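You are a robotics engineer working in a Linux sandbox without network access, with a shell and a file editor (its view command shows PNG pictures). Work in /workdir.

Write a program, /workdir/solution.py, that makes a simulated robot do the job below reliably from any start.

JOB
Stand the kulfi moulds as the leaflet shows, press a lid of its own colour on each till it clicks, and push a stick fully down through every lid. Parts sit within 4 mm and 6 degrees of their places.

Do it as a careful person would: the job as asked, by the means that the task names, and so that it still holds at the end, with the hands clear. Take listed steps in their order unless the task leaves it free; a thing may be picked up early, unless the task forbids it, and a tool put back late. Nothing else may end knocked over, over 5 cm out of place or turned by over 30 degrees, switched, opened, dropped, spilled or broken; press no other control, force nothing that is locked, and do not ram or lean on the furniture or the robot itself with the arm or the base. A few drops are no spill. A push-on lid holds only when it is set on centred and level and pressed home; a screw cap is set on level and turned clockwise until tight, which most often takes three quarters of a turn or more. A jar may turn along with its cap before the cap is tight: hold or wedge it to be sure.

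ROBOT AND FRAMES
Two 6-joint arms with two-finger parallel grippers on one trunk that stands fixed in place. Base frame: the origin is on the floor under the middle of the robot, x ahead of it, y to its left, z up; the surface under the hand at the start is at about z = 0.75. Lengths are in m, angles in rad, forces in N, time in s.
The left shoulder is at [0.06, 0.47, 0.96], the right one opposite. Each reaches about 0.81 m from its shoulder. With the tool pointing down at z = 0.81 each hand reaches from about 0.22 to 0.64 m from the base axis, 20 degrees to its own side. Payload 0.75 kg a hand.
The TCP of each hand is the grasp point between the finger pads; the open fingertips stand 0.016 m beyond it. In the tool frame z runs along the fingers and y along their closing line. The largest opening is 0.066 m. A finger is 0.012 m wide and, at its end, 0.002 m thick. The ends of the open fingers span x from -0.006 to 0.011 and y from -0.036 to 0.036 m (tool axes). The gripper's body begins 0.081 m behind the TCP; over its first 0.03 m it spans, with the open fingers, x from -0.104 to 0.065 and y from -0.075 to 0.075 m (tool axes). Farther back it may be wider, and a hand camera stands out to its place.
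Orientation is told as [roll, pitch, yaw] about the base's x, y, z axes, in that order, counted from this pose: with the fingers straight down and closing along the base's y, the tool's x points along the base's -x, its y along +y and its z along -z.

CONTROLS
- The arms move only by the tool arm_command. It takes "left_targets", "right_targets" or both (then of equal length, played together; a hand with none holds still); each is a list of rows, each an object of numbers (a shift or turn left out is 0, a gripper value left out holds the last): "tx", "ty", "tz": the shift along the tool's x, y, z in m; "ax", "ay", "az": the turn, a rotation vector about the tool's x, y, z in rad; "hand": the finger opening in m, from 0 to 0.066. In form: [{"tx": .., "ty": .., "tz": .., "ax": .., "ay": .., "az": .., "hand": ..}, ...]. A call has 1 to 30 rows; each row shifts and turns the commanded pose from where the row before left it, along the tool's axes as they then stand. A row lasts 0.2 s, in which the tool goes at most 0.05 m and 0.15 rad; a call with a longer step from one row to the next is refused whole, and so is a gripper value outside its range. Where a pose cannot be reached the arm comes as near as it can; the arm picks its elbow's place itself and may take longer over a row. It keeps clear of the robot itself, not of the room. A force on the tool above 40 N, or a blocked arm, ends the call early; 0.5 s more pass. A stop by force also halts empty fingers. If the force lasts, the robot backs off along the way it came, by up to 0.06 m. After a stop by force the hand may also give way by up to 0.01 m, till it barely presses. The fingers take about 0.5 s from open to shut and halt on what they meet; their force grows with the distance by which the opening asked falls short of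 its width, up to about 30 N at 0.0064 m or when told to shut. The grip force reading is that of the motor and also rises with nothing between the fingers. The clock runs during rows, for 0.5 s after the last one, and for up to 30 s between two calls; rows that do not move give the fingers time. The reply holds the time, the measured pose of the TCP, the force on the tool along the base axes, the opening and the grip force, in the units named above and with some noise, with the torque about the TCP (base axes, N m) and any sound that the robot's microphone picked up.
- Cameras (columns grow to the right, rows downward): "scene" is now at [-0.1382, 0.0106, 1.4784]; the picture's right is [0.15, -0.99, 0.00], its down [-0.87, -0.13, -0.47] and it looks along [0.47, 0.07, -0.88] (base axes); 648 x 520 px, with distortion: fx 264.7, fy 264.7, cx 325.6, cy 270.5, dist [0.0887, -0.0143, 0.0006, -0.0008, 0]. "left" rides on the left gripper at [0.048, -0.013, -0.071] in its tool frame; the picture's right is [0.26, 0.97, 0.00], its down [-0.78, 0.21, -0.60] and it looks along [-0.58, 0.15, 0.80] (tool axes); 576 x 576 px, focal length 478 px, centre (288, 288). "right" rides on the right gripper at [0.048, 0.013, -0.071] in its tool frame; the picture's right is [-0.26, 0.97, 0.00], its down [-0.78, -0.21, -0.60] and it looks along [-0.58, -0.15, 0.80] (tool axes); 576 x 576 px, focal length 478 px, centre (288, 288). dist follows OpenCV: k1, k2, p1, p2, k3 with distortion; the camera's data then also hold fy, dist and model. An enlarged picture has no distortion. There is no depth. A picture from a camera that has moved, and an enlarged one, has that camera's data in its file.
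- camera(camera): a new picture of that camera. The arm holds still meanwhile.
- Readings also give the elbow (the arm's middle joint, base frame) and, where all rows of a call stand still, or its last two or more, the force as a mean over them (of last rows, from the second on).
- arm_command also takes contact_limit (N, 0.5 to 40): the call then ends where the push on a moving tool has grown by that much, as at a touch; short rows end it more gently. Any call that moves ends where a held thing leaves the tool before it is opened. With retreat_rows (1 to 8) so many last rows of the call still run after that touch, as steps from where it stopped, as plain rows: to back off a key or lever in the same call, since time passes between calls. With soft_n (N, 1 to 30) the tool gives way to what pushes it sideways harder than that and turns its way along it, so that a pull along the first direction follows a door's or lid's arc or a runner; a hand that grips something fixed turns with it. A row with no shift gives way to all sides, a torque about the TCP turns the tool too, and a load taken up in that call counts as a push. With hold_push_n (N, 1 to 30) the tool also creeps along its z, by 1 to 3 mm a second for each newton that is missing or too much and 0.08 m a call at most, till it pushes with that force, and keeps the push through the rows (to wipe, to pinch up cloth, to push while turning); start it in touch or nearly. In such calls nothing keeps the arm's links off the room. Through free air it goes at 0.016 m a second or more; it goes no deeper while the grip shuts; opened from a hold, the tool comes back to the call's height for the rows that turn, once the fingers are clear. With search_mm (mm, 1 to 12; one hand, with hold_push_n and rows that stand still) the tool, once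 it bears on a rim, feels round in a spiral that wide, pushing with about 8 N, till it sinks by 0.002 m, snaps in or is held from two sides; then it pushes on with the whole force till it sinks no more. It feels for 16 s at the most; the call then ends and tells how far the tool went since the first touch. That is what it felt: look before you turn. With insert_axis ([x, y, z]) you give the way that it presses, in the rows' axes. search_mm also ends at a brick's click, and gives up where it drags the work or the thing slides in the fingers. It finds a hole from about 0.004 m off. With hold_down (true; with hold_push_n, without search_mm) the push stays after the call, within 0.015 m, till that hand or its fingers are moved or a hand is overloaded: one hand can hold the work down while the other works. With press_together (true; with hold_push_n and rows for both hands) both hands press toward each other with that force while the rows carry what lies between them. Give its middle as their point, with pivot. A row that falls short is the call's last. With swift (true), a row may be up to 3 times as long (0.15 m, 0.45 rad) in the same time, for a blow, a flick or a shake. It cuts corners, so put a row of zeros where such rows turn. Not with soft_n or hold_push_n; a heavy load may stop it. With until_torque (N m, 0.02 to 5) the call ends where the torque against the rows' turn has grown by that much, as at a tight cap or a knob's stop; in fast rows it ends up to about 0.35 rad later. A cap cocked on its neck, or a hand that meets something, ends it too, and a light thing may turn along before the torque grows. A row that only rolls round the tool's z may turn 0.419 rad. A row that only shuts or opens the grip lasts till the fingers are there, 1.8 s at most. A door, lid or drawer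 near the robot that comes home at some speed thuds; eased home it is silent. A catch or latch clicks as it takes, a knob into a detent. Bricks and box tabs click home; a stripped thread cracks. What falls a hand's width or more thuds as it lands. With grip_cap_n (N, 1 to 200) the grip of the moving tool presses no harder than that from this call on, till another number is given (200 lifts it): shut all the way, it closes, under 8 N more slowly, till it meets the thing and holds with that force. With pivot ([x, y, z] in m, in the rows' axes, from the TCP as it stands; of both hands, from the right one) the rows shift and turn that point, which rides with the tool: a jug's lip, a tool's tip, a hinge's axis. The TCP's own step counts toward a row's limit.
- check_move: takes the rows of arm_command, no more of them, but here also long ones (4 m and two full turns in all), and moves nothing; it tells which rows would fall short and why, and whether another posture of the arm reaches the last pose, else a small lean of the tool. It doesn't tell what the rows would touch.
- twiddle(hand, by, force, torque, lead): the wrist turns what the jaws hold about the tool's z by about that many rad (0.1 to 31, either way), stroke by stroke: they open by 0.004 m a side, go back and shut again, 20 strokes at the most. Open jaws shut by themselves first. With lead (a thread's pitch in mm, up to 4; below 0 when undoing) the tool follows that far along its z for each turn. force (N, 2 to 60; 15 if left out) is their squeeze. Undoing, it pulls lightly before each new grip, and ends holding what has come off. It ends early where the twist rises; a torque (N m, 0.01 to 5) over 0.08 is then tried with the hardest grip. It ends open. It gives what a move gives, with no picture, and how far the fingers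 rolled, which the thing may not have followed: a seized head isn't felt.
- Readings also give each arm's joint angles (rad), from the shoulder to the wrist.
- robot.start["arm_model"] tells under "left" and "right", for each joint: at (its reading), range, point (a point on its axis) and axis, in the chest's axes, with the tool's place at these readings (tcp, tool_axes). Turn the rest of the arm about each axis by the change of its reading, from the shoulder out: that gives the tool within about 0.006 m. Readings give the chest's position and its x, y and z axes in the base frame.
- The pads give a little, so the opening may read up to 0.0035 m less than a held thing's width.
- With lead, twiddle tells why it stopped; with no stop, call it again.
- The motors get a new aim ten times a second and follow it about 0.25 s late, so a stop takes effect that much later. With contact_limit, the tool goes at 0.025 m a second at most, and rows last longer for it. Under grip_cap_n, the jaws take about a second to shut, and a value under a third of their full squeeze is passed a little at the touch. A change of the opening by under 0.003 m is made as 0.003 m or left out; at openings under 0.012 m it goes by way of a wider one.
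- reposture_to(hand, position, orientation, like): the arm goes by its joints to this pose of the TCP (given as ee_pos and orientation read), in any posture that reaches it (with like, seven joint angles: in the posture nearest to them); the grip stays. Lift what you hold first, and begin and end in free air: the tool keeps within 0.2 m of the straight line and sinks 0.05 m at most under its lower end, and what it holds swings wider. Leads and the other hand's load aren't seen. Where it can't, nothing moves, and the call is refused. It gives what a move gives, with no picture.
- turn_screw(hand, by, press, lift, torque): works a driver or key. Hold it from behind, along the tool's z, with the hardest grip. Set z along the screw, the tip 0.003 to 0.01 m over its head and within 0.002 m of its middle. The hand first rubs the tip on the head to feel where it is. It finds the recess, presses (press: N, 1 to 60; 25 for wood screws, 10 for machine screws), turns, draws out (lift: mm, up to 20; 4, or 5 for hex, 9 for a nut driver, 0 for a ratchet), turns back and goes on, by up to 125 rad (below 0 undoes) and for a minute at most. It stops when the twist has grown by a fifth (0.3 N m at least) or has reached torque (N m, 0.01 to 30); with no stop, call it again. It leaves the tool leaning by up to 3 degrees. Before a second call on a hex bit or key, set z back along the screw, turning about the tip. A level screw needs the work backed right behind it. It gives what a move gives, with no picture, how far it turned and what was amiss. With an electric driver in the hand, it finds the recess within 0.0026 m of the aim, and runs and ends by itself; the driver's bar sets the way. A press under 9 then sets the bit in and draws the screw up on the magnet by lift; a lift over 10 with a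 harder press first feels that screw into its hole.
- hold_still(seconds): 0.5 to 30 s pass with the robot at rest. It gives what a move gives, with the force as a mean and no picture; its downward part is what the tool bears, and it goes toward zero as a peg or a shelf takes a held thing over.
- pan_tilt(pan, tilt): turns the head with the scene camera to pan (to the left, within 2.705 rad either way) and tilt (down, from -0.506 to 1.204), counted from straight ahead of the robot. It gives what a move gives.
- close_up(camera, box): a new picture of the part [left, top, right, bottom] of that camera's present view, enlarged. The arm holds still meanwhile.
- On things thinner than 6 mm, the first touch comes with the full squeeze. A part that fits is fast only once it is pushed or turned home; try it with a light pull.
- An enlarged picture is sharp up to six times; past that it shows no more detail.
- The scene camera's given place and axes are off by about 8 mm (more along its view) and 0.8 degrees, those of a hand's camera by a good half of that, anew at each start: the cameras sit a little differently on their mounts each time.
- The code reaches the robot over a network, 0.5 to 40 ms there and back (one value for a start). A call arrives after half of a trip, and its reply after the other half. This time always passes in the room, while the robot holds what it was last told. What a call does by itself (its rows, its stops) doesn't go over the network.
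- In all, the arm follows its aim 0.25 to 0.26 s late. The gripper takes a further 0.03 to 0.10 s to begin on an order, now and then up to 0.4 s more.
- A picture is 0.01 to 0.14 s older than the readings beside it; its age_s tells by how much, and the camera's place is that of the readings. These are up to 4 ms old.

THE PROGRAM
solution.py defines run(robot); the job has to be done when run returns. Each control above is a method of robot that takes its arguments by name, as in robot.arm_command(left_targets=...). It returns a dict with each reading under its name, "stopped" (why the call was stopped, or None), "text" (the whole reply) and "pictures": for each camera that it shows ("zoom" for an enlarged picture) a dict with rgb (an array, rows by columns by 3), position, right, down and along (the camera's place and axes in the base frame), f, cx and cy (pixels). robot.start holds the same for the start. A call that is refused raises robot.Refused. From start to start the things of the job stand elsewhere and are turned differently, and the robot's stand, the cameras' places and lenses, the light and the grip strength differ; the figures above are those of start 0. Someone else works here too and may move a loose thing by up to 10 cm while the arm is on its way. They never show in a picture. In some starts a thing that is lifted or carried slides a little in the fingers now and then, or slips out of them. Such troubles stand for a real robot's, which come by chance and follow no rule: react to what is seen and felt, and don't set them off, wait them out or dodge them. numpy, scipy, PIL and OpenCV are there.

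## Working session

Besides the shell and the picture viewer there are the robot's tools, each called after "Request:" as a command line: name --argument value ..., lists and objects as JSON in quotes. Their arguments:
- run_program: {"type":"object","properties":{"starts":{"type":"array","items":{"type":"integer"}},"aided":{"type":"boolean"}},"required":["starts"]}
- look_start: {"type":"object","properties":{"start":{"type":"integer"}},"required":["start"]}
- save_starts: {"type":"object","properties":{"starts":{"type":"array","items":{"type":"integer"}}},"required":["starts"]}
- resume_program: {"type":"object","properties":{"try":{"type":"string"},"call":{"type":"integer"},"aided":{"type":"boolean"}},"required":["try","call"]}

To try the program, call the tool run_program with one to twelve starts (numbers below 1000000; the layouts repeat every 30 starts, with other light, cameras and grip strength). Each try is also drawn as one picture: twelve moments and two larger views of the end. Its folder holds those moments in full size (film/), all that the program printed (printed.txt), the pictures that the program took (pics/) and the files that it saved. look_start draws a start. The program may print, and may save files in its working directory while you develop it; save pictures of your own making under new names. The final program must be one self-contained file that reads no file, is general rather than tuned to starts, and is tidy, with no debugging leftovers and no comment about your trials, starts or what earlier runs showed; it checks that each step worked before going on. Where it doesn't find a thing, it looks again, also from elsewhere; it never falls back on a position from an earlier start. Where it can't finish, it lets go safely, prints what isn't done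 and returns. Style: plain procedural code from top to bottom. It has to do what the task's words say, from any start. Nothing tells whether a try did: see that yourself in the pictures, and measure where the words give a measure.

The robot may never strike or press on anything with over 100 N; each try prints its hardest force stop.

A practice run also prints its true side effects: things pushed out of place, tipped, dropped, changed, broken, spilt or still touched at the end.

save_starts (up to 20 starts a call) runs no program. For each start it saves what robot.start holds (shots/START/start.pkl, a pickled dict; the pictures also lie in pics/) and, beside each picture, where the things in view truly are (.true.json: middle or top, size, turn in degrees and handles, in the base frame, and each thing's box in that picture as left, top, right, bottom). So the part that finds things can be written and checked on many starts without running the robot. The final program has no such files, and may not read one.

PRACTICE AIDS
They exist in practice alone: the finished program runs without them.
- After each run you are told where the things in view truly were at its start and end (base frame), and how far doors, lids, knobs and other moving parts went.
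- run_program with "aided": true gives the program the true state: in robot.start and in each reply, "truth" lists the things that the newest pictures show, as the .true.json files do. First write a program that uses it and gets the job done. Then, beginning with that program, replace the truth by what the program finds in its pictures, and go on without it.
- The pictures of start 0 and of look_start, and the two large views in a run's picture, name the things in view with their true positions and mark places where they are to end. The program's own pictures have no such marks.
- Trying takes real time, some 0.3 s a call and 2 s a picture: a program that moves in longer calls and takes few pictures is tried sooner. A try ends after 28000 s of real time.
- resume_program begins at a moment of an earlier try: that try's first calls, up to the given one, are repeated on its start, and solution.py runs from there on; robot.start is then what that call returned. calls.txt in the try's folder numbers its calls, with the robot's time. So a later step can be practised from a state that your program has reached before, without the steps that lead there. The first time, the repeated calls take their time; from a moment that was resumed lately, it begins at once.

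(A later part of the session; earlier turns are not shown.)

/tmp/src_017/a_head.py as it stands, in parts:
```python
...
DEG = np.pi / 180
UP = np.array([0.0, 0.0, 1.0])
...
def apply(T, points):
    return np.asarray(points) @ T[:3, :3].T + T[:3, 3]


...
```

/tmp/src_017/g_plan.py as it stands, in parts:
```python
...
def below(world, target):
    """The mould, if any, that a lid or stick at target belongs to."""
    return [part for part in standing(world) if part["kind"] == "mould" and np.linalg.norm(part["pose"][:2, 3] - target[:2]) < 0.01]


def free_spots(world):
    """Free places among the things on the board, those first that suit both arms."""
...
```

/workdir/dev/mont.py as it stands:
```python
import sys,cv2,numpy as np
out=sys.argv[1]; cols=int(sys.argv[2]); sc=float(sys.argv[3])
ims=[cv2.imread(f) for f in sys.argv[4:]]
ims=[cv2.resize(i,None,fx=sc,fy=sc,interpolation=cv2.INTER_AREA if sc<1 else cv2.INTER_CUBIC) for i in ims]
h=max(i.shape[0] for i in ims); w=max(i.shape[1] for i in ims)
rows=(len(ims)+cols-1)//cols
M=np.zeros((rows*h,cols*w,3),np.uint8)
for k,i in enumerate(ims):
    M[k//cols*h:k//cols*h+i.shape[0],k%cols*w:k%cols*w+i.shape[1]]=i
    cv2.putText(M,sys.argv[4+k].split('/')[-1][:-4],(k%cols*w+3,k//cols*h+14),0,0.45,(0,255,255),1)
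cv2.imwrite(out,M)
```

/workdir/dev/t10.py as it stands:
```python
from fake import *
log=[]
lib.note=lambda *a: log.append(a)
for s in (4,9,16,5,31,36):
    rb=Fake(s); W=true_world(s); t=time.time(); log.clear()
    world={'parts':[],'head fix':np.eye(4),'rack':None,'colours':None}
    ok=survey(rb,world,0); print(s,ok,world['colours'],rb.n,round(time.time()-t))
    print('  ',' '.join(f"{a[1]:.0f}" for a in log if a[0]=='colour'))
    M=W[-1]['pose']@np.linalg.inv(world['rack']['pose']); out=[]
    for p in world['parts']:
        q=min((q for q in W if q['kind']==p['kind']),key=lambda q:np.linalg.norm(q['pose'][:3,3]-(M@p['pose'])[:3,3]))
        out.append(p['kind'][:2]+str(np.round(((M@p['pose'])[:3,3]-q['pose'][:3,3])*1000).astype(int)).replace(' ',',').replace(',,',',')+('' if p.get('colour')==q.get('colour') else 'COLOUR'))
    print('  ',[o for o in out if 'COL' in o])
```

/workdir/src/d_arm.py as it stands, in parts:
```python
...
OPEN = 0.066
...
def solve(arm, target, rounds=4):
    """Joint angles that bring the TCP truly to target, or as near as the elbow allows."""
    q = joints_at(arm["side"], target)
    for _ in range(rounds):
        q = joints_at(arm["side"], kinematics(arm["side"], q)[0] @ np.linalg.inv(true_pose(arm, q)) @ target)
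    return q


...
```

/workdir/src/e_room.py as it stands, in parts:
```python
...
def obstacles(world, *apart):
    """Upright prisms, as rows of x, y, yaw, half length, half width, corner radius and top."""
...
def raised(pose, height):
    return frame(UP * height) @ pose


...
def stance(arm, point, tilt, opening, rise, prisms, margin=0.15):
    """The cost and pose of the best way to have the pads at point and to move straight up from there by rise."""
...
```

Request:
run_program --starts '[44,45,46,47,49,50,52,53,55,57,68,69]' --aided true

```text
start 44: the program ran to its end; ended at 868 s after 491 calls; force stops 0; side effects: none; picture: runs/021_start44/film.png
truly, at the start (base frame, m): green kulfi mould middle [0.575, 0.35, 0.809], turned -90.0 degrees; bamboo stick middle [0.43, -0.085, 0.832], turned -90.0 degrees; green kulfi mould middle [0.495, 0.275, 0.809], turned -90.0 degrees; bamboo stick middle [0.43, -0.125, 0.832], turned -90.0 degrees; yellow kulfi mould middle [0.495, 0.425, 0.809], turned -90.0 degrees; bamboo stick middle [0.43, -0.165, 0.832], turned -90.0 degrees; yellow kulfi mould middle [0.575, 0.275, 0.809], turned -90.0 degrees; bamboo stick middle [0.43, -0.205, 0.832], turned -90.0 degrees; pink kulfi mould middle [0.575, 0.425, 0.809], turned -90.0 degrees; bamboo stick middle [0.43, -0.245, 0.832], turned -90.0 degrees; pink kulfi mould middle [0.495, 0.35, 0.809], turned -90.0 degrees; bamboo stick middle [0.43, -0.285, 0.832], turned -90.0 degrees; green kulfi lid middle [0.595, -0.19, 0.769], turned 0.0 degrees; green kulfi lid middle [0.595, -0.272, 0.769], turned 0.0 degrees; yellow kulfi lid middle [0.673, -0.272, 0.769], turned 0.0 degrees; yellow kulfi lid middle [0.517, -0.272, 0.769], turned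 -90.0 degrees
truly, at the end (base frame, m): green kulfi mould middle [0.522, 0.075, 0.812], turned -41.0 degrees; bamboo stick middle [0.601, 0.077, 0.849], turned -61.0 degrees; green kulfi mould middle [0.6, 0.076, 0.812], turned -163.0 degrees; bamboo stick middle [0.43, -0.125, 0.832], turned -90.0 degrees; yellow kulfi mould middle [0.524, -0.002, 0.812], turned -112.0 degrees; bamboo stick middle [0.43, -0.165, 0.832], turned -90.0 degrees; yellow kulfi mould middle [0.601, -0.002, 0.812], turned -160.0 degrees; bamboo stick middle [0.43, -0.205, 0.832], turned -90.0 degrees; pink kulfi mould middle [0.602, -0.08, 0.812], turned -150.0 degrees; bamboo stick middle [0.43, -0.245, 0.832], turned -90.0 degrees; pink kulfi mould middle [0.524, -0.08, 0.812], turned -123.0 degrees; bamboo stick middle [0.43, -0.285, 0.832], turned -90.0 degrees; green kulfi lid middle [0.522, 0.075, 0.86], turned -40.0 degrees; green kulfi lid middle [0.6, 0.076, 0.861], turned -45.0 degrees; yellow kulfi lid middle [0.601, -0.002, 0.86], turned -23.0 degrees; yellow kulfi lid middle [0.524, -0.002, 0.86], turned -174.0 degrees
capped

start 45: the simulator could not run this start; take another

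start 46: the simulator could not run this start; take another

start 47: the program ran to its end; ended at 831 s after 519 calls; force stops 0; side effects: kf stick0 is still touched; picture: runs/021_start47/film.png
truly, at the start (base frame, m): green kulfi mould middle [0.575, 0.25, 0.809], turned -90.0 degrees; bamboo stick middle [0.43, -0.185, 0.832], turned -90.0 degrees; green kulfi mould middle [0.495, 0.175, 0.809], turned -90.0 degrees; bamboo stick middle [0.43, -0.225, 0.832], turned -90.0 degrees; yellow kulfi mould middle [0.495, 0.325, 0.809], turned -90.0 degrees; bamboo stick middle [0.43, -0.265, 0.832], turned -90.0 degrees; yellow kulfi mould middle [0.575, 0.175, 0.809], turned -90.0 degrees; bamboo stick middle [0.43, -0.305, 0.832], turned -90.0 degrees; pink kulfi mould middle [0.575, 0.325, 0.809], turned -90.0 degrees; bamboo stick middle [0.43, -0.345, 0.832], turned -90.0 degrees; pink kulfi mould middle [0.495, 0.25, 0.809], turned -90.0 degrees; bamboo stick middle [0.43, -0.385, 0.832], turned -90.0 degrees; green kulfi lid middle [0.595, -0.29, 0.769], turned 0.0 degrees; green kulfi lid middle [0.595, -0.372, 0.769], turned 0.0 degrees; yellow kulfi lid middle [0.673, -0.372, 0.769], turned 0.0 degrees; yellow kulfi lid middle [0.517, -0.372, 0.769], turned -90.0 degrees
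truly, at the end (base frame, m): green kulfi mould middle [0.524, -0.026, 0.812], turned -38.0 degrees; bamboo stick middle [0.603, -0.024, 0.948], turned -27.0 degrees; green kulfi mould middle [0.601, -0.026, 0.812], turned -158.0 degrees; bamboo stick middle [0.43, -0.223, 0.832], turned -90.0 degrees; yellow kulfi mould middle [0.524, -0.102, 0.812], turned -127.0 degrees; bamboo stick middle [0.43, -0.263, 0.832], turned -90.0 degrees; yellow kulfi mould middle [0.602, -0.102, 0.812], turned -129.0 degrees; bamboo stick middle [0.43, -0.303, 0.832], turned -90.0 degrees; pink kulfi mould middle [0.601, -0.18, 0.812], turned -150.0 degrees; bamboo stick middle [0.43, -0.343, 0.832], turned -90.0 degrees; pink kulfi mould middle [0.523, -0.18, 0.812], turned -136.0 degrees; bamboo stick middle [0.43, -0.383, 0.832], turned -90.0 degrees; green kulfi lid middle [0.601, -0.026, 0.86], turned -55.0 degrees; green kulfi lid middle [0.524, -0.026, 0.86], turned 62.0 degrees; yellow kulfi lid middle [0.601, -0.102, 0.861], turned 10.0 degrees; yellow kulfi lid middle [0.524, -0.102, 0.86], turned -34.0 degrees
capped

start 49: the program ran to its end; ended at 876 s after 493 calls; force stops 0; side effects: kf lid4 is still touched; picture: runs/021_start49/film.png
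truly, at the start (base frame, m): green kulfi mould middle [0.575, 0.35, 0.809], turned -90.0 degrees; bamboo stick middle [0.43, -0.085, 0.832], turned -90.0 degrees; green kulfi mould middle [0.495, 0.275, 0.809], turned -90.0 degrees; bamboo stick middle [0.43, -0.125, 0.832], turned -90.0 degrees; yellow kulfi mould middle [0.495, 0.425, 0.809], turned -90.0 degrees; bamboo stick middle [0.43, -0.165, 0.832], turned -90.0 degrees; yellow kulfi mould middle [0.575, 0.275, 0.809], turned -90.0 degrees; bamboo stick middle [0.43, -0.205, 0.832], turned -90.0 degrees; pink kulfi mould middle [0.575, 0.425, 0.809], turned -90.0 degrees; bamboo stick middle [0.43, -0.245, 0.832], turned -90.0 degrees; pink kulfi mould middle [0.495, 0.35, 0.809], turned -90.0 degrees; bamboo stick middle [0.43, -0.285, 0.832], turned -90.0 degrees; green kulfi lid middle [0.595, -0.19, 0.769], turned 0.0 degrees; green kulfi lid middle [0.595, -0.272, 0.769], turned 0.0 degrees; yellow kulfi lid middle [0.673, -0.272, 0.769], turned 0.0 degrees; yellow kulfi lid middle [0.517, -0.272, 0.769], turned -90.0 degrees
truly, at the end (base frame, m): green kulfi mould middle [0.523, 0.075, 0.812], turned -41.0 degrees; bamboo stick middle [0.43, -0.085, 0.832], turned -90.0 degrees; green kulfi mould middle [0.6, 0.075, 0.812], turned -162.0 degrees; bamboo stick middle [0.43, -0.125, 0.832], turned -90.0 degrees; yellow kulfi mould middle [0.523, -0.002, 0.812], turned -129.0 degrees; bamboo stick middle [0.43, -0.165, 0.832], turned -90.0 degrees; yellow kulfi mould middle [0.602, -0.002, 0.812], turned -140.0 degrees; bamboo stick middle [0.43, -0.205, 0.832], turned -90.0 degrees; pink kulfi mould middle [0.601, -0.081, 0.812], turned -152.0 degrees; bamboo stick middle [0.43, -0.245,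 0.832], turned -90.0 degrees; pink kulfi mould middle [0.524, -0.08, 0.812], turned -124.0 degrees; bamboo stick middle [0.43, -0.285, 0.832], turned -90.0 degrees; green kulfi lid middle [0.523, 0.075, 0.86], turned 2.0 degrees; green kulfi lid middle [0.6, 0.075, 0.86], turned -28.0 degrees; yellow kulfi lid middle [0.602, -0.002, 0.86], turned -7.0 degrees; yellow kulfi lid middle [0.523, -0.002, 0.86], turned -173.0 degrees
capped

start 50: the simulator could not run this start; take another

start 52: the program ran to its end; ended at 765 s after 608 calls; force stops 0; side effects: kf lid1 is still touched; picture: runs/021_start52/film.png
truly, at the start (base frame, m): green kulfi mould middle [0.625, 0.3, 0.809], turned -90.0 degrees; bamboo stick middle [0.48, -0.135, 0.832], turned -90.0 degrees; green kulfi mould middle [0.545, 0.225, 0.809], turned -90.0 degrees; bamboo stick middle [0.48, -0.175, 0.832], turned -90.0 degrees; yellow kulfi mould middle [0.545, 0.375, 0.809], turned -90.0 degrees; bamboo stick middle [0.48, -0.215, 0.832], turned -90.0 degrees; yellow kulfi mould middle [0.625, 0.225, 0.809], turned -90.0 degrees; bamboo stick middle [0.48, -0.255, 0.832], turned -90.0 degrees; pink kulfi mould middle [0.625, 0.375, 0.809], turned -90.0 degrees; bamboo stick middle [0.48, -0.295, 0.832], turned -90.0 degrees; pink kulfi mould middle [0.545, 0.3, 0.809], turned -90.0 degrees; bamboo stick middle [0.48, -0.335, 0.832], turned -90.0 degrees; green kulfi lid middle [0.645, -0.24, 0.769], turned 0.0 degrees; green kulfi lid middle [0.645, -0.322, 0.769], turned 0.0 degrees; yellow kulfi lid middle [0.723, -0.322, 0.769], turned 0.0 degrees; yellow kulfi lid middle [0.567, -0.322, 0.769], turned -90.0 degrees
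truly, at the end (base frame, m): green kulfi mould middle [0.573, 0.026, 0.812], turned -39.0 degrees; bamboo stick middle [0.481, -0.14, 0.832], turned -90.0 degrees; green kulfi mould middle [0.652, 0.026, 0.812], turned -161.0 degrees; bamboo stick middle [0.481, -0.18, 0.832], turned -90.0 degrees; yellow kulfi mould middle [0.574, -0.054, 0.812], turned -103.0 degrees; bamboo stick middle [0.481, -0.22, 0.832], turned -90.0 degrees; yellow kulfi mould middle [0.652, -0.052, 0.812], turned -175.0 degrees; bamboo stick middle [0.48, -0.26, 0.832], turned -90.0 degrees; pink kulfi mould middle [0.652, -0.13, 0.812], turned -147.0 degrees; bamboo stick middle [0.48, -0.3, 0.832], turned -90.0 degrees; pink kulfi mould middle [0.474, -0.078, 0.777], turned -110.0 degrees; bamboo stick middle [0.48, -0.34, 0.832], turned -90.0 degrees; green kulfi lid middle [0.645, -0.24, 0.769], turned 0.0 degrees; green kulfi lid middle [0.483, -0.004, 0.769], turned 3.0 degrees; yellow kulfi lid middle [0.723, -0.322, 0.769], turned 0.0 degrees; yellow kulfi lid middle [0.567, -0.322, 0.769], turned -90.0 degrees
capped

start 53: the program ran to its end; ended at 877 s after 512 calls; force stops 0; side effects: kf stick4 is still touched; kf stick4 does not stay where it was left; picture: runs/021_start53/film.png
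truly, at the start (base frame, m): green kulfi mould middle [0.525, 0.25, 0.809], turned -90.0 degrees; bamboo stick middle [0.38, -0.185, 0.832], turned -90.0 degrees; green kulfi mould middle [0.445, 0.175, 0.809], turned -90.0 degrees; bamboo stick middle [0.38, -0.225, 0.832], turned -90.0 degrees; yellow kulfi mould middle [0.445, 0.325, 0.809], turned -90.0 degrees; bamboo stick middle [0.38, -0.265, 0.832], turned -90.0 degrees; yellow kulfi mould middle [0.525, 0.175, 0.809], turned -90.0 degrees; bamboo stick middle [0.38, -0.305, 0.832], turned -90.0 degrees; pink kulfi mould middle [0.525, 0.325, 0.809], turned -90.0 degrees; bamboo stick middle [0.38, -0.345, 0.832], turned -90.0 degrees; pink kulfi mould middle [0.445, 0.25, 0.809], turned -90.0 degrees; bamboo stick middle [0.38, -0.385, 0.832], turned -90.0 degrees; green kulfi lid middle [0.545, -0.29, 0.769], turned 0.0 degrees; green kulfi lid middle [0.545, -0.372, 0.769], turned 0.0 degrees; yellow kulfi lid middle [0.623, -0.372, 0.769], turned 0.0 degrees; yellow kulfi lid middle [0.467, -0.372, 0.769], turned -90.0 degrees
truly, at the end (base frame, m): green kulfi mould middle [0.473, -0.024, 0.812], turned -35.0 degrees; bamboo stick middle [0.38, -0.185, 0.832], turned -90.0 degrees; green kulfi mould middle [0.551, -0.026, 0.812], turned -161.0 degrees; bamboo stick middle [0.38, -0.225, 0.832], turned -90.0 degrees; yellow kulfi mould middle [0.473, -0.102, 0.812], turned -50.0 degrees; bamboo stick middle [0.38, -0.265, 0.832], turned -90.0 degrees; yellow kulfi mould middle [0.552, -0.103, 0.812], turned -130.0 degrees; bamboo stick middle [0.38, -0.305, 0.832], turned -90.0 degrees; pink kulfi mould middle [0.551, -0.18, 0.812], turned -142.0 degrees; bamboo stick middle [0.48, -0.025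, 0.969], turned -112.0 degrees; pink kulfi mould middle [0.473, -0.18, 0.812], turned -137.0 degrees; bamboo stick middle [0.551, -0.027, 0.849], turned -120.0 degrees; green kulfi lid middle [0.473, -0.024, 0.86], turned -5.0 degrees; green kulfi lid middle [0.551, -0.026, 0.86], turned -1.0 degrees; yellow kulfi lid middle [0.552, -0.103, 0.86], turned -5.0 degrees; yellow kulfi lid middle [0.473, -0.102, 0.86], turned -49.0 degrees
capped

start 55: the simulator could not run this start; take another

start 57: the simulator could not run this start; take another

start 68: the program ran to its end; ended at 891 s after 539 calls; force stops 0; side effects: kf stick5 is still touched; kf stick5 does not stay where it was left; picture: runs/021_start68/film.png
truly, at the start (base frame, m): green kulfi mould middle [0.625, 0.25, 0.809], turned -90.0 degrees; bamboo stick middle [0.48, -0.185, 0.832], turned -90.0 degrees; green kulfi mould middle [0.545, 0.175, 0.809], turned -90.0 degrees; bamboo stick middle [0.48, -0.225, 0.832], turned -90.0 degrees; yellow kulfi mould middle [0.545, 0.325, 0.809], turned -90.0 degrees; bamboo stick middle [0.48, -0.265, 0.832], turned -90.0 degrees; yellow kulfi mould middle [0.625, 0.175, 0.809], turned -90.0 degrees; bamboo stick middle [0.48, -0.305, 0.832], turned -90.0 degrees; pink kulfi mould middle [0.625, 0.325, 0.809], turned -90.0 degrees; bamboo stick middle [0.48, -0.345, 0.832], turned -90.0 degrees; pink kulfi mould middle [0.545, 0.25, 0.809], turned -90.0 degrees; bamboo stick middle [0.48, -0.385, 0.832], turned -90.0 degrees; green kulfi lid middle [0.645, -0.29, 0.769], turned 0.0 degrees; green kulfi lid middle [0.645, -0.372, 0.769], turned 0.0 degrees; yellow kulfi lid middle [0.723, -0.372, 0.769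], turned 0.0 degrees; yellow kulfi lid middle [0.567, -0.372, 0.769], turned -90.0 degrees
truly, at the end (base frame, m): green kulfi mould middle [0.574, -0.025, 0.812], turned -53.0 degrees; bamboo stick middle [0.48, -0.184, 0.832], turned -90.0 degrees; green kulfi mould middle [0.652, -0.025, 0.812], turned -98.0 degrees; bamboo stick middle [0.48, -0.224, 0.832], turned -90.0 degrees; yellow kulfi mould middle [0.652, -0.102, 0.812], turned -105.0 degrees; bamboo stick middle [0.48, -0.264, 0.832], turned -90.0 degrees; yellow kulfi mould middle [0.573, -0.102, 0.812], turned -122.0 degrees; bamboo stick middle [0.48, -0.304, 0.832], turned -90.0 degrees; pink kulfi mould middle [0.652, -0.181, 0.812], turned -146.0 degrees; bamboo stick middle [0.48, -0.344, 0.832], turned -90.0 degrees; pink kulfi mould middle [0.573, -0.18, 0.812], turned -88.0 degrees; bamboo stick middle [0.575, -0.024, 0.944], turned -108.0 degrees; green kulfi lid middle [0.645, -0.29, 0.769], turned 0.0 degrees; green kulfi lid middle [0.574, -0.025, 0.86], turned 45.0 degrees; yellow kulfi lid middle [0.652, -0.102, 0.86], turned -6.0 degrees; yellow kulfi lid middle [0.574, -0.102, 0.861], turned 175.0 degrees
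capped

start 69: the program ran to its end; ended at 863 s after 493 calls; force stops 0; side effects: kf lid4 is still touched; picture: runs/021_start69/film.png
truly, at the start (base frame, m): green kulfi mould middle [0.625, 0.2, 0.809], turned -90.0 degrees; bamboo stick middle [0.48, -0.235, 0.832], turned -90.0 degrees; green kulfi mould middle [0.545, 0.125, 0.809], turned -90.0 degrees; bamboo stick middle [0.48, -0.275, 0.832], turned -90.0 degrees; yellow kulfi mould middle [0.545, 0.275, 0.809], turned -90.0 degrees; bamboo stick middle [0.48, -0.315, 0.832], turned -90.0 degrees; yellow kulfi mould middle [0.625, 0.125, 0.809], turned -90.0 degrees; bamboo stick middle [0.48, -0.355, 0.832], turned -90.0 degrees; pink kulfi mould middle [0.625, 0.275, 0.809], turned -90.0 degrees; bamboo stick middle [0.48, -0.395, 0.832], turned -90.0 degrees; pink kulfi mould middle [0.545, 0.2, 0.809], turned -90.0 degrees; bamboo stick middle [0.48, -0.435, 0.832], turned -90.0 degrees; green kulfi lid middle [0.645, -0.34, 0.769], turned 0.0 degrees; green kulfi lid middle [0.645, -0.422, 0.769], turned 0.0 degrees; yellow kulfi lid middle [0.723, -0.422, 0.769], turned 0.0 degrees; yellow kulfi lid middle [0.567, -0.422, 0.769], turned -90.0 degrees
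truly, at the end (base frame, m): green kulfi mould middle [0.574, -0.075, 0.812], turned -63.0 degrees; bamboo stick middle [0.48, -0.235, 0.832], turned -90.0 degrees; green kulfi mould middle [0.652, -0.075, 0.812], turned -94.0 degrees; bamboo stick middle [0.48, -0.275, 0.832], turned -90.0 degrees; yellow kulfi mould middle [0.652, -0.153, 0.812], turned -119.0 degrees; bamboo stick middle [0.48, -0.315, 0.832], turned -90.0 degrees; yellow kulfi mould middle [0.574, -0.154, 0.812], turned -121.0 degrees; bamboo stick middle [0.48, -0.355, 0.832], turned -90.0 degrees; pink kulfi mould middle [0.652, -0.231, 0.812], turned -129.0 degrees; bamboo stick middle [0.48, -0.395, 0.832], turned -90.0 degrees; pink kulfi mould middle [0.574, -0.231, 0.812], turned -118.0 degrees; bamboo stick middle [0.48, -0.435, 0.832], turned -90.0 degrees; green kulfi lid middle [0.652, -0.075, 0.86], turned -53.0 degrees; green kulfi lid middle [0.574, -0.075, 0.86], turned 63.0 degrees; yellow kulfi lid middle [0.652, -0.153, 0.86], turned 24.0 degrees; yellow kulfi lid middle [0.574, -0.154, 0.86], turned -33.0 degrees
capped
```

```bash
cd /workdir; ls runs | grep 021; for s in 44 69; do grep CHECKP runs/021_start$s/log.txt | cut -d' ' -f1,3- | tr '\n' ' '; echo; done; for d in runs/021_*; do echo $d $(grep -c "STEP.*True" $d/log.txt) $(grep "STEP.*False" $d/log.txt | cut -d' ' -f1,3-6| tr '\n' ';'); done
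```

```text
021_start44
021_start45
021_start46
021_start47
021_start49
021_start50
021_start52
021_start53
021_start55
021_start57
021_start68
021_start69
[13] t=0 wall=95 cpu=22 [38] t=0 wall=182 cpu=25 [63] t=0 wall=1810 cpu=151 [118] t=0 wall=2080 cpu=160 [145] t=0 wall=2214 cpu=163 [192] t=0 wall=2437 cpu=170 [236] t=0 wall=2677 cpu=177 [288] t=544.3 wall=2944 cpu=186 [318] t=597.0 wall=3090 cpu=188 [357] t=656.2 wall=3256 cpu=192 [392] t=711.0 wall=3431 cpu=195 [420] t=751.9 wall=3563 cpu=198 [461] t=813.8 wall=3756 cpu=202 
[13] t=0 wall=85 cpu=21 [62] t=0 wall=1807 cpu=158 [109] t=0 wall=2047 cpu=166 [154] t=0 wall=2286 cpu=173 [206] t=0 wall=2505 cpu=180 [250] t=0 wall=2755 cpu=188 [294] t=0 wall=3002 cpu=195 [329] t=618.3 wall=3155 cpu=198 [362] t=666.7 wall=3287 cpu=201 [400] t=720.6 wall=3460 cpu=205 [430] t=766.6 wall=3622 cpu=207 [466] t=818.7 wall=3774 cpu=211 
runs/021_start44 12
runs/021_start45 0
runs/021_start46 0
runs/021_start47 12 [145] mould near middle 0;
runs/021_start49 11 [73] mould far middle 0;[312] lid near left 0;
runs/021_start50 0
runs/021_start52 5 [241] mould near right 0;[279] mould near right 1;[313] mould near right 2;[346] mould near right 3;[379] mould near right 0;[412] mould near right 1;[446] mould near right 2;[479] mould near right 3;[552] lid far left 0;
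runs/021_start53 13 [426] lid near right 0;
runs/021_start55 0
runs/021_start57 0
runs/021_start68 11 [280] lid far left 0;[289] lid far left 1;[297] lid far left 2;[305] lid far left 3;[487] lid far left 0;[496] lid far left 1;[504] lid far left 2;[512] lid far left 3;
runs/021_start69 11
```

```bash
cd /workdir && ls -la runs/021_start45 runs/021_start55 | head -20; free -g; nproc; for s in 47 52 53 68; do grep CHECKP runs/021_start$s/log.txt | head -8| cut -d' ' -f1,4- | tr '\n' ' '; echo; done; grep -h ">>" runs/021_*/log.txt | grep -v "heard: snap" | cut -c1-200
```

```text
runs/021_start45:
total 2240
drwxr-xr-x  4 agent agent   4096 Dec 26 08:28 .
drwxr-xr-x 62 agent agent   4096 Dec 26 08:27 ..
drwxr-xr-x  2 agent agent   4096 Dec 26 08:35 .link
-rw-r--r--  1 agent agent  14525 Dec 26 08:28 c0013.pkl
-rw-r--r--  1 agent agent  79453 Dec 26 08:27 d0006_01_confirm.jpg
-rw-r--r--  1 agent agent  78234 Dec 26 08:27 d0008_02_confirm.jpg
-rw-r--r--  1 agent agent  83774 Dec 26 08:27 d0009_03_confirm.jpg
-rw-r--r--  1 agent agent  80538 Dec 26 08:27 d0010_04_confirm.jpg
-rw-r--r--  1 agent agent 103622 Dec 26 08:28 d0011_05_confirm.jpg
-rw-r--r--  1 agent agent  67809 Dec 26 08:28 d0011_06_confirm.jpg
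-rw-r--r--  1 agent agent  67819 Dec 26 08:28 d0011_07_confirm.jpg
-rw-r--r--  1 agent agent  67927 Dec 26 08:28 d0011_08_confirm.jpg
-rw-r--r--  1 agent agent  67827 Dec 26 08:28 d0011_09_confirm.jpg
-rw-r--r--  1 agent agent  67870 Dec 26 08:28 d0011_10_confirm.jpg
-rw-r--r--  1 agent agent  67964 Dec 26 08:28 d0011_11_confirm.jpg
-rw-r--r--  1 agent agent  70224 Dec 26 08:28 d0011_12_confirm.jpg
-rw-r--r--  1 agent agent  70242 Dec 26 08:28 d0011_13_confirm.jpg
-rw-r--r--  1 agent agent  70318 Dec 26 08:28 d0011_14_confirm.jpg
               total        used        free      shared  buff/cache   available
Mem:               3           0           3           0           0           3
Swap:              0           0           0
2
[13] wall=87 cpu=22 [42] wall=178 cpu=26 [65] wall=1808 cpu=168 [115] wall=2036 cpu=176 [156] wall=2237 cpu=183 [180] wall=2353 cpu=186 [226] wall=2566 cpu=193 [274] wall=2817 cpu=200 
[14] wall=1626 cpu=149 [39] wall=1719 cpu=153 [61] wall=1828 cpu=156 [113] wall=2061 cpu=164 [161] wall=2290 cpu=171 [206] wall=2512 cpu=178 [279] wall=2806 cpu=193 [313] wall=2900 cpu=202 
[13] wall=1627 cpu=148 [39] wall=1727 cpu=152 [61] wall=1842 cpu=155 [111] wall=2074 cpu=163 [158] wall=2307 cpu=168 [201] wall=2521 cpu=176 [246] wall=2748 cpu=183 [286] wall=2916 cpu=186 
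[13] wall=101 cpu=22 [61] wall=1854 cpu=163 [86] wall=1968 cpu=166 [134] wall=2199 cpu=174 [184] wall=2407 cpu=181 [234] wall=2641 cpu=188 [280] wall=2878 cpu=196 [289] wall=2914 cpu=199 
[145]   >> stopped in row 7 (right hand): the held thing left the tool; the commanded pose is now the measured one ['stopped in row 7 (right hand): the held thing left the tool; the commanded pose is 
[73]   >> stopped in row 7 (left hand): the held thing left the tool; the commanded pose is now the measured one ['stopped in row 7 (left hand): the held thing left the tool; the commanded pose is now
[241]   >> stopped in row 6 (right hand): the held thing left the tool; the commanded pose is now the measured one ['stopped in row 6 (right hand): the held thing left the tool; the commanded pose is 
```

```bash
cd /workdir && cat > dev/seg.sh <<'E'
#!/bin/bash
# seg.sh RUN FROM TO [pattern to drop]
grep -v "${4:-confirm\|colour\|scan\|CHECKP}" runs/$1/log.txt | awk -F'[][]' -v a=$2 -v b=$3 '$2>=a && $2<=b' | cut -c1-170
E
chmod +x dev/seg.sh; dev/seg.sh 021_start52 225 280; dev/seg.sh 021_start47 136 146;  dev/seg.sh 021_start49 66 74;
```

```text
[226] look l 547 0.6015 [ -1.8  0.0 -1.2  1.2 -12.8  4.4] [0.1 0.1 0.2]
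[226] refit mould 130 0.9846 [-0.1 -0.1 -0.1 -1.0 -3.9 0.0] [0.1 0.1 0.2]
[226] sits [-0.1 -0.1 -0.1] 0.2303
[226] TRUTH pink kulfi mould est-true [ 1.2 4.9 -0.1] base None tilt 0 est tilt 0.2303 [0.759, 0.859]
[226] PLAN mould pink right 20 0.1603 [ 0.8 -0.6 0.8 0.1 0.9 0.0] False
[229] look r 349 0.6609 [-0.3 -0.3 0.1 4.0 -4.9 9.9] [0.1 0.1 0.2]
[229] refit mould 138 0.9203 [ 0.0 0.1 -0.0 -0.6 0.7 0.0] [0.1 0.1 0.2]
[231] look r 288 0.6944 [0.0 0.0 0.2 0.5 0.3 0.2] [0.1 0.1 0.1]
[231] refit mould 126 0.9683 [-0.0 -0.0 0.0 -0.2 -0.7 0.0] [0.1 0.1 0.1]
[237] settle True 6 [-0.3 0.8 0.2]
[240] held True 103 0.9806 [-0.1 0.2 -0.4 -0.8 1.5 -0.2] [0.1 0.1 0.1]
[241]   >> stopped in row 6 (right hand): the held thing left the tool; the commanded pose is now the measured one ['stopped in row 6 (right hand): the held thing left th
[241] STEP mould near right 0 False
[241] LOST 0
[256] SURVEY False [1, 0, 0]
[267] SURVEY False [1, 0, 0]
[279] SURVEY False [1, 0, 1]
[279] STEP mould near right 1 False
[136] look l 535 0.6355 [ -1.8  0.7 -0.5  2.4 -10.1  3.7] [0.1 0.1 0.2]
[136] refit mould 142 0.9014 [-0.0 -0.1 -0.1 0.5 -3.6 0.0] [0.1 0.1 0.2]
[136] sits [-0.0 -0.1 -0.1] 0.2056
[136] TRUTH yellow kulfi mould est-true [ 0.8 -0.6 -0.1] base None tilt 0 est tilt 0.2056 [0.759, 0.859]
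[136] PLAN mould yellow right 20 0.02493 [ 0.9 -0.6 1.0 -0.0 0.9 -0.0] False
[139] look r 304 0.8158 [ -1.3  1.2 -0.1  0.6 -0.4 -11.9] [0.2 0.1 0.2]
[139] refit mould 139 0.9712 [-0.0 -0.0 -0.0 3.3 -2.1 0.0] [0.1 0.1 0.2]
[141] look r 249 0.8394 [-0.3 0.1 -0.3 -1.1 -0.3 -0.6] [0.1 0.1 0.1]
[141] refit mould 127 0.9685 [-0.0 -0.0 0.0 0.5 -0.7 -0.0] [0.1 0.1 0.1]
[143] settle True 2 [ 0.0 -0.7 0.4]
[145]   >> stopped in row 7 (right hand): the held thing left the tool; the commanded pose is now the measured one ['stopped in row 7 (right hand): the held thing left th
[145] LOST 0
[145] STEP mould near middle 0 False
[66] look l 342 0.6676 [ -1.7  0.7 -0.8 -5.3 -11.7 -3.0] [0.1 0.1 0.2]
[66] refit mould 104 0.9712 [-0.2 0.1 0.2 8.4 0.9 0.0] [0.1 0.1 0.2]
[66] sits [-0.2 0.1 0.2] 0.4853
[66] TRUTH green kulfi mould est-true [-2.3 -4.2 0.2] base None tilt 0 est tilt 0.4853 [0.762, 0.862]
[66] STEP mould near left 0 True
[66] PLAN mould yellow left 20 12.1 [-0.3 -0.8 1.3 -0.0 0.8 0.0] [425.0 120.0 759.0]
[68] look l 127 0.9685 [ 0.5 0.1 -0.1 2.7 2.2 4.4] [0.2 0.2 0.2]
[68] refit mould 112 0.9732 [ 0.0 -0.0 -0.0 -0.5 -0.5 -0.0] [0.1 0.1 0.2]
[70] look l 120 0.975 [0.2 0.2 0.0 0.8 0.3 4.4] [0.1 0.1 0.1]
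[70] refit mould 109 0.9817 [ 0.0 -0.0 0.0 -0.6 -0.7 0.0] [0.1 0.1 0.1]
[71] settle True 1 [-0.1 -0.6 -0.2]
[73]   >> stopped in row 7 (left hand): the held thing left the tool; the commanded pose is now the measured one ['stopped in row 7 (left hand): the held thing left the t
[73] LOST 0
[73] STEP mould far middle 0 False
```

```bash
cd /workdir && ls runs/021_start52/d02[4-6]* | head -40 | xargs -n1 basename | tr '\n' ' '; grep -c . runs/021_start52/calls.txt; sed -n 238,258p runs/021_start52/calls.txt | tr '\n' ';'; ls runs/021_start52/pics | sed -n '225,275p' | grep png | tr '\n' ' '; dev/seg.sh 021_start49 305 313;  dev/seg.sh 021_start53 415 427; dev/seg.sh 021_start52 520 553 | tail -12
```

```text
d0240_51_held.jpg d0247_52_confirm.jpg d0248_53_confirm.jpg d0249_54_confirm.jpg d0250_55_confirm.jpg d0250_56_confirm.jpg d0250_57_confirm.jpg d0250_58_confirm.jpg d0250_59_confirm.jpg d0250_60_confirm.jpg d0250_61_confirm.jpg d0250_62_confirm.jpg d0250_63_confirm.jpg d0251_64_confirm.jpg d0251_65_confirm.jpg d0251_66_confirm.jpg d0251_67_confirm.jpg d0251_68_confirm.jpg d0251_69_confirm.jpg d0252_70_confirm.jpg d0253_71_confirm.jpg d0254_72_confirm.jpg d0255_73_confirm.jpg d0256_74_confirm.jpg d0256_75_confirm.jpg d0256_76_confirm.jpg d0256_77_confirm.jpg d0256_78_confirm.jpg d0256_79_confirm.jpg d0256_80_confirm.jpg d0256_81_confirm.jpg d0260_82_confirm.jpg d0261_83_confirm.jpg d0262_84_confirm.jpg d0263_85_confirm.jpg d0263_86_confirm.jpg d0263_87_confirm.jpg d0263_88_confirm.jpg d0263_89_confirm.jpg d0263_90_confirm.jpg 608
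238 441.7 s arm_command;239 443.9 s arm_command;240 444.1 s camera;241 446.8 s arm_command;242 448.1 s arm_command;243 453.9 s arm_command;244 455.1 s pan_tilt;245 455.4 s camera;246 455.7 s close_up;247 456.0 s close_up;248 456.5 s close_up;249 457.0 s close_up;250 457.5 s close_up;251 458.4 s close_up;252 459.9 s close_up;253 460.4 s close_up;254 461.0 s close_up;255 461.9 s close_up;256 462.7 s close_up;257 464.9 s pan_tilt;258 465.2 s camera;302_zoom.png 303_zoom.png 304_zoom.png 306_scene.png 307_zoom.png 308_zoom.png 309_zoom.png 310_zoom.png 311_zoom.png 312_zoom.png 313_zoom.png 314_zoom.png 315_zoom.png 316_zoom.png 318_scene.png 319_zoom.png 320_zoom.png 321_zoom.png 322_zoom.png 323_zoom.png 324_zoom.png 325_zoom.png 326_zoom.png 327_zoom.png 329_scene.png [305] press 14 [-0.4 1.1 4.4 7.0 -0.0 -0.9]
[306]   >> None ['heard: snap']
[306] press 19 [-0.6 1.6 4.0 7.4 4.4 -0.4]
[309] STEP lid far left 0 True
[309] PLAN lid green right 28 11.89 [ 0.5 -0.5 1.1 -0.1 0.5 0.1] [425.0 40.0 759.0]
[312] look r 267 0.4457 [-0.4 -0.8 1.0 -0.2 2.3 2.2] [0.3 0.8 0.5]
[312] look r 267 0.4494 [-0.4 -0.8 1.0 -0.3 2.3 2.2] [0.3 0.8 0.5]
[312] look r 268 0.4552 [ 1.2 -0.4 -1.7 -3.5 -14.7  1.6] [0.4 1.0 0.6]
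[312] STEP lid near left 0 False
[416] look r 179 0.7765 [ 0.4 0.2 -0.6 -1.1 -1.3 0.8] [0.1 0.1 0.2]
[416] refit lid 119 0.7899 [ 0.2 0.1 -0.3 10.1 -7.6 0.0] [0.1 0.1 0.2]
[416] sits [ 0.2 0.1 -0.3] 0.7265
[416] TRUTH yellow kulfi lid est-true [ 10.8 -66.6 -0.3] base None tilt 0 est tilt 0.7265 [0.85, 0.87]
[418] settle True 1 [0.3 0.3 0.2]
[419] press 6 [ 1.0 1.0 4.5 6.8 -6.5 -1.6]
[420]   >> None ['heard: snap']
[420] press 14 [-1.7 -0.2 3.1 3.6 8.1 -4.0]
[423] STEP lid far right 0 True
[423] PLAN lid pink right 20 5.034 [ 0.3 -0.7 1.4 0.3 1.0 -2.1] False
[426] look r 326 0.4018 [0.7 2.0 0.6 6.2 6.6 9.4] [0.5 0.2 0.4]
[426] look r 326 0.3988 [0.7 2.0 0.6 6.3 6.6 9.3] [0.5 0.2 0.4]
[426] look r 327 0.4146 [ 1.0 2.1 0.6 6.0 7.4 11.5] [0.6 0.2 0.4]
[426] STEP lid near right 0 False
[548] hover 3 True [ 3.9 4.2 -0.1] grip [ -1.7  0.2 -1.1 14.3 284.1 -23.4]
[548] TRUTH green kulfi lid est-true [ 1.8 8.1 -1.1] base None tilt 1 est tilt 0.7269 [0.769, 0.79]
[549] settle True 1 [ 0.4 -0.4 -0.1]
[551] look r 196 0.5408 [-0.4 -0.1 0.0 3.8 0.8 0.6] [0.5 0.5 0.3]
[551] look r 196 0.5357 [-0.4 -0.1 0.0 3.8 0.7 0.8] [0.5 0.5 0.3]
[551] look r 198 0.599 [-0.7 0.0 0.3 6.7 5.8 1.0] [0.6 0.6 0.3]
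[551] held True 102 0.9608 [ 0.0 0.0 -0.0 -0.0 -0.2 0.7] [0.1 0.1 0.1]
[551] held False 0 0 [0.0 0.0 0.0 0.0 0.0 0.0] [0.6 0.6 0.3]
[551] hover 4 True [ 0.7 -0.9 0.2] grip [ -1.8  0.2 -1.1 13.9 283.9 -24.1]
[551] TRUTH green kulfi lid est-true [ 2.7 7.2 -0.8] base None tilt 1 est tilt 0.5774 [0.769, 0.791]
[552] lower [ 6.5 5.3 10.8]
[552] STEP lid far left 0 False
```

```bash
cd /workdir && python3 dev/mont.py pics/m1.png 3 0.85 runs/021_start52/pics/308_zoom.png runs/021_start52/pics/309_zoom.png $(ls runs/021_start49/d0312*look.jpg) $(ls runs/021_start53/d0426*look.jpg) $(ls runs/021_start52/d0551*look.jpg) $(ls runs/021_start52/d0551*held.jpg | head -1);  dev/seg.sh 021_start52 510 545 | cut -c1-150 | grep -v "held False\|TRUTH" | head -40
```

```text
[512] SURVEY False [1, 0, 0]
[512] PLAN lid green right 20 20.33 [ 0.2 -0.5 1.0 0.2 0.7 -0.4] [485.0  0.0 759.0]
[515] look r 391 0.8056 [-2.3 -0.7 0.2 7.7 -2.0 0.2] [0.1 0.1 0.2]
[515] refit lid 110 0.8455 [ 0.1 0.0 0.0 -1.1 -0.3 0.0] [0.2 0.1 0.2]
[517] look r 369 0.8211 [-0.2 -0.3 0.1 0.7 -1.5 -0.0] [0.1 0.1 0.1]
[517] refit lid 121 0.9091 [-0.0 0.0 0.1 -0.7 -0.5 0.0] [0.1 0.1 0.1]
[523] settle True 6 [-0.6 0.5 -0.0]
[526] held True 106 0.9623 [-0.1 0.0 0.4 2.2 -0.9 0.3] [0.1 0.1 0.1]
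[529] refit rack 47 0.7872 [ -1.3 -0.4 -0.0 -0.0 -0.0 -17.3] [0.8 0.2 0.2]
[530] look r 174 0.5575 [ 0.1 -3.3 -0.9 -1.6 -8.6 15.0] [0.5 0.5 0.3]
[530] held True 106 0.8868 [-0.0 -0.0 -0.0 -0.6 -0.9 2.1] [0.1 0.0 0.1]
[530] hover 0 True [ 2.1 1.2 23.3] grip [-0.0 0.1 -0.4 -1.5 -2.5 -2.1]
[537] settle True 7 [-2.8 0.3 -3.3]
[539] look r 95 0.6105 [-0.4 -1.0 1.6 -3.0 5.0 -3.6] [1.1 0.7 0.3]
[539] held True 106 0.2358 [-0.0 0.0 0.0 0.1 0.2 -0.1] [0.1 0.0 0.1]
[539] held True 106 0.2547 [ 1.0 0.4 -0.7 -0.3 -6.4 -0.3] [0.4 0.1 0.3]
[539] held True 102 0.9314 [  1.1  0.5  1.4 -107.4 266.9  13.6] [0.2 0.1 0.2]
[539] hover 1 True [-4.7 0.2 -3.4] grip [ -1.7  0.2 -1.2 14.5 284.5 -21.3]
[540] settle True 1 [-1.2 0.5 1.6]
[542] look r 211 0.5687 [ 4.9 0.9 0.0 -3.8 -1.6 -7.1] [0.6 0.6 0.2]
[542] held True 102 0.9804 [ 0.1 0.0 -0.0 -0.7 -0.7 1.5] [0.2 0.1 0.1]
[542] hover 2 True [-6.6 -1.2 2.0] grip [ -1.7  0.2 -1.2 14.3 284.1 -23.0]
```

View /workdir/pics/m1.png

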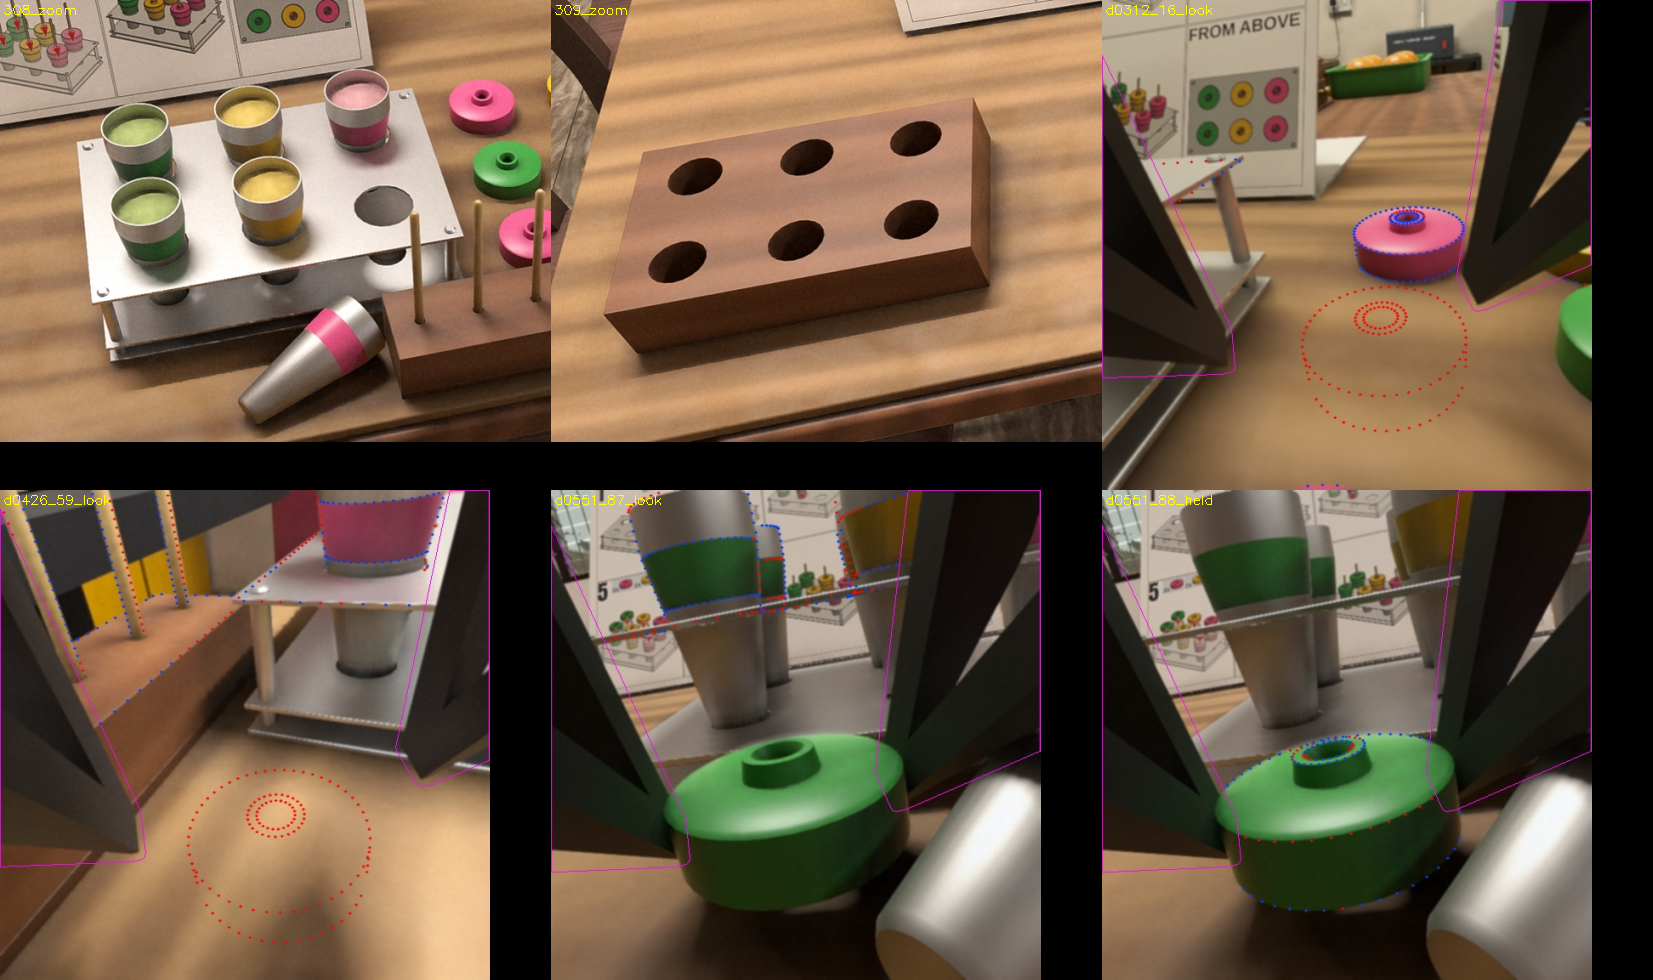

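```bash
cd /workdir && rm -rf runs/021_start{45,46,50,55,57} && cd dev && cat > t15.py <<'E'
from lib import *
import lib
world,places=pickle.load(open('/workdir/runs/021_start68/c0280.pkl','rb'))
for a in world['arms']: print(a['side'],a['error'][:15]*1000)
tgt=apply(places[0]['mould']['pose'],UP*.092); print(tgt)
lids=[p for p in world['parts'] if p['kind']=='lid' and p['colour']=='green']
for a in world['arms']:
  for margin in (.15,.05):
    for t in (36,40,44,47,50,53,56,59,62):
        pr=obstacles(world,*below(world,tgt))
        c,T=stance(a,tgt+UP*.0115,t*DEG,OPEN,.025,pr,margin)
        print(a['side'],margin,t,'target %.1f'%c, T is not None and np.round(solve(a,raised(T,.025))[2],2),'src',[round(stance(a,p['pose'][:3,3]+UP*.0115,t*DEG,OPEN,.025,obstacles(world,p),margin)[0],1) for p in lids],'spots',[round(stance(a,s+UP*.0115,t*DEG,OPEN,.025,obstacles(world),margin)[0],1) for s in free_spots(world)])
print(free_spots(world))
E
python3 t15.py | sed 's/np.float64//g'; /usr/bin/time -v python3 t10.py 2>&1 | grep -i "maximum res\|elapsed"
```

```text
left [  9.3759   1.1632  -5.1806 -22.1706  -7.091  -45.6798   2.6682  -0.1881  -0.526    0.2637  -3.3686   1.5446   7.2156   2.4121   9.0619]
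right [-17.9265   0.5105  -8.0515  84.1018 -17.1936   9.6811   3.8468  -6.2291   0.286    0.4449  -0.6473  -0.6755   2.119    3.7738   8.3168]
[ 0.6581 -0.023   0.854 ]
left 0.15 36 target inf False src [inf, inf] spots [(0.8), (0.6), (1.0), (1.8), (1.6), inf]
left 0.15 40 target inf False src [inf, inf] spots [(1.3), (0.9), (1.6), (2.0), (0.6), inf]
left 0.15 44 target inf False src [inf, inf] spots [(1.7), (1.3), (1.9), (2.4), (1.6), inf]
left 0.15 47 target inf False src [inf, inf] spots [(2.0), (1.7), (2.2), (2.7), (1.3), inf]
left 0.15 50 target inf False src [inf, inf] spots [(2.3), (2.0), (2.4), (3.0), (1.5), inf]
left 0.15 53 target inf False src [inf, inf] spots [(3.9), (3.6), (4.0), (4.2), (3.3), inf]
left 0.15 56 target inf False src [inf, inf] spots [(7.7), (7.5), (7.9), (7.9), (7.5), inf]
left 0.15 59 target inf False src [inf, inf] spots [inf, inf, inf, inf, inf, inf]
left 0.15 62 target inf False src [inf, inf] spots [inf, inf, inf, inf, inf, inf]
left 0.05 36 target inf False src [inf, inf] spots [(0.8), (0.6), (1.0), (1.8), (1.6), inf]
left 0.05 40 target inf False src [inf, inf] spots [(1.3), (0.9), (1.6), (2.0), (0.6), inf]
left 0.05 44 target inf False src [inf, inf] spots [(1.7), (1.3), (1.9), (2.4), (1.6), inf]
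left 0.05 47 target inf False src [inf, inf] spots [(2.0), (1.7), (2.2), (2.7), (1.3), inf]
left 0.05 50 target inf False src [inf, inf] spots [(2.3), (2.0), (2.4), (3.0), (1.5), inf]
left 0.05 53 target inf False src [inf, inf] spots [(3.9), (3.6), (4.0), (4.2), (3.3), inf]
left 0.05 56 target inf False src [inf, inf] spots [(7.7), (7.5), (7.9), (7.9), (7.5), inf]
left 0.05 59 target inf False src [inf, inf] spots [inf, inf, inf, inf, inf, inf]
left 0.05 62 target inf False src [inf, inf] spots [inf, inf, inf, inf, inf, inf]
right 0.15 36 target inf False src [(7.9), (6.2)] spots [(0.9), (1.1), (0.3), inf, (1.5), inf]
right 0.15 40 target inf False src [inf, (8.7)] spots [(1.2), (1.5), (1.0), inf, (1.8), inf]
right 0.15 44 target inf False src [inf, (8.6)] spots [(1.7), (2.0), (1.3), (13.0), (2.2), inf]
right 0.15 47 target inf False src [inf, (8.6)] spots [(2.0), (2.2), (1.6), (8.9), (2.5), inf]
right 0.15 50 target inf False src [inf, (8.7)] spots [(2.3), (2.5), (2.0), (6.8), (2.7), inf]
right 0.15 53 target 12.1 0.52 src [inf, (8.8)] spots [(3.9), (4.1), (3.8), (5.8), (4.2), inf]
right 0.15 56 target inf False src [inf, (9.0)] spots [(7.9), (7.9), (7.7), (7.6), (8.1), inf]
right 0.15 59 target inf False src [inf, inf] spots [inf, inf, inf, inf, inf, inf]
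right 0.15 62 target inf False src [inf, inf] spots [inf, inf, inf, inf, inf, inf]
right 0.05 36 target inf False src [(7.9), (4.5)] spots [(0.9), (1.1), (0.3), inf, (1.5), inf]
right 0.05 40 target inf False src [(14.9), (8.4)] spots [(1.2), (1.5), (1.0), inf, (1.8), inf]
right 0.05 44 target inf False src [(15.0), (8.6)] spots [(1.7), (2.0), (1.3), (13.0), (2.2), inf]
right 0.05 47 target inf False src [inf, (8.6)] spots [(2.0), (2.2), (1.6), (8.9), (2.5), inf]
right 0.05 50 target 13.5 0.41 src [inf, (8.7)] spots [(2.3), (2.5), (2.0), (6.8), (2.7), inf]
right 0.05 53 target 12.1 0.52 src [inf, (8.8)] spots [(3.9), (4.1), (3.8), (5.8), (4.2), inf]
right 0.05 56 target inf False src [inf, (9.0)] spots [(7.9), (7.9), (7.7), (7.6), (8.1), inf]
right 0.05 59 target inf False src [inf, inf] spots [inf, inf, inf, inf, inf, inf]
right 0.05 62 target inf False src [inf, inf] spots [inf, inf, inf, inf, inf, inf]
[array([0.485, 0.   , 0.759]), array([ 0.49 , -0.04 ,  0.759]), array([0.49 , 0.04 , 0.759]), array([0.515, 0.07 , 0.759]), array([ 0.49 , -0.08 ,  0.759]), array([0.55 , 0.08 , 0.759])]
```

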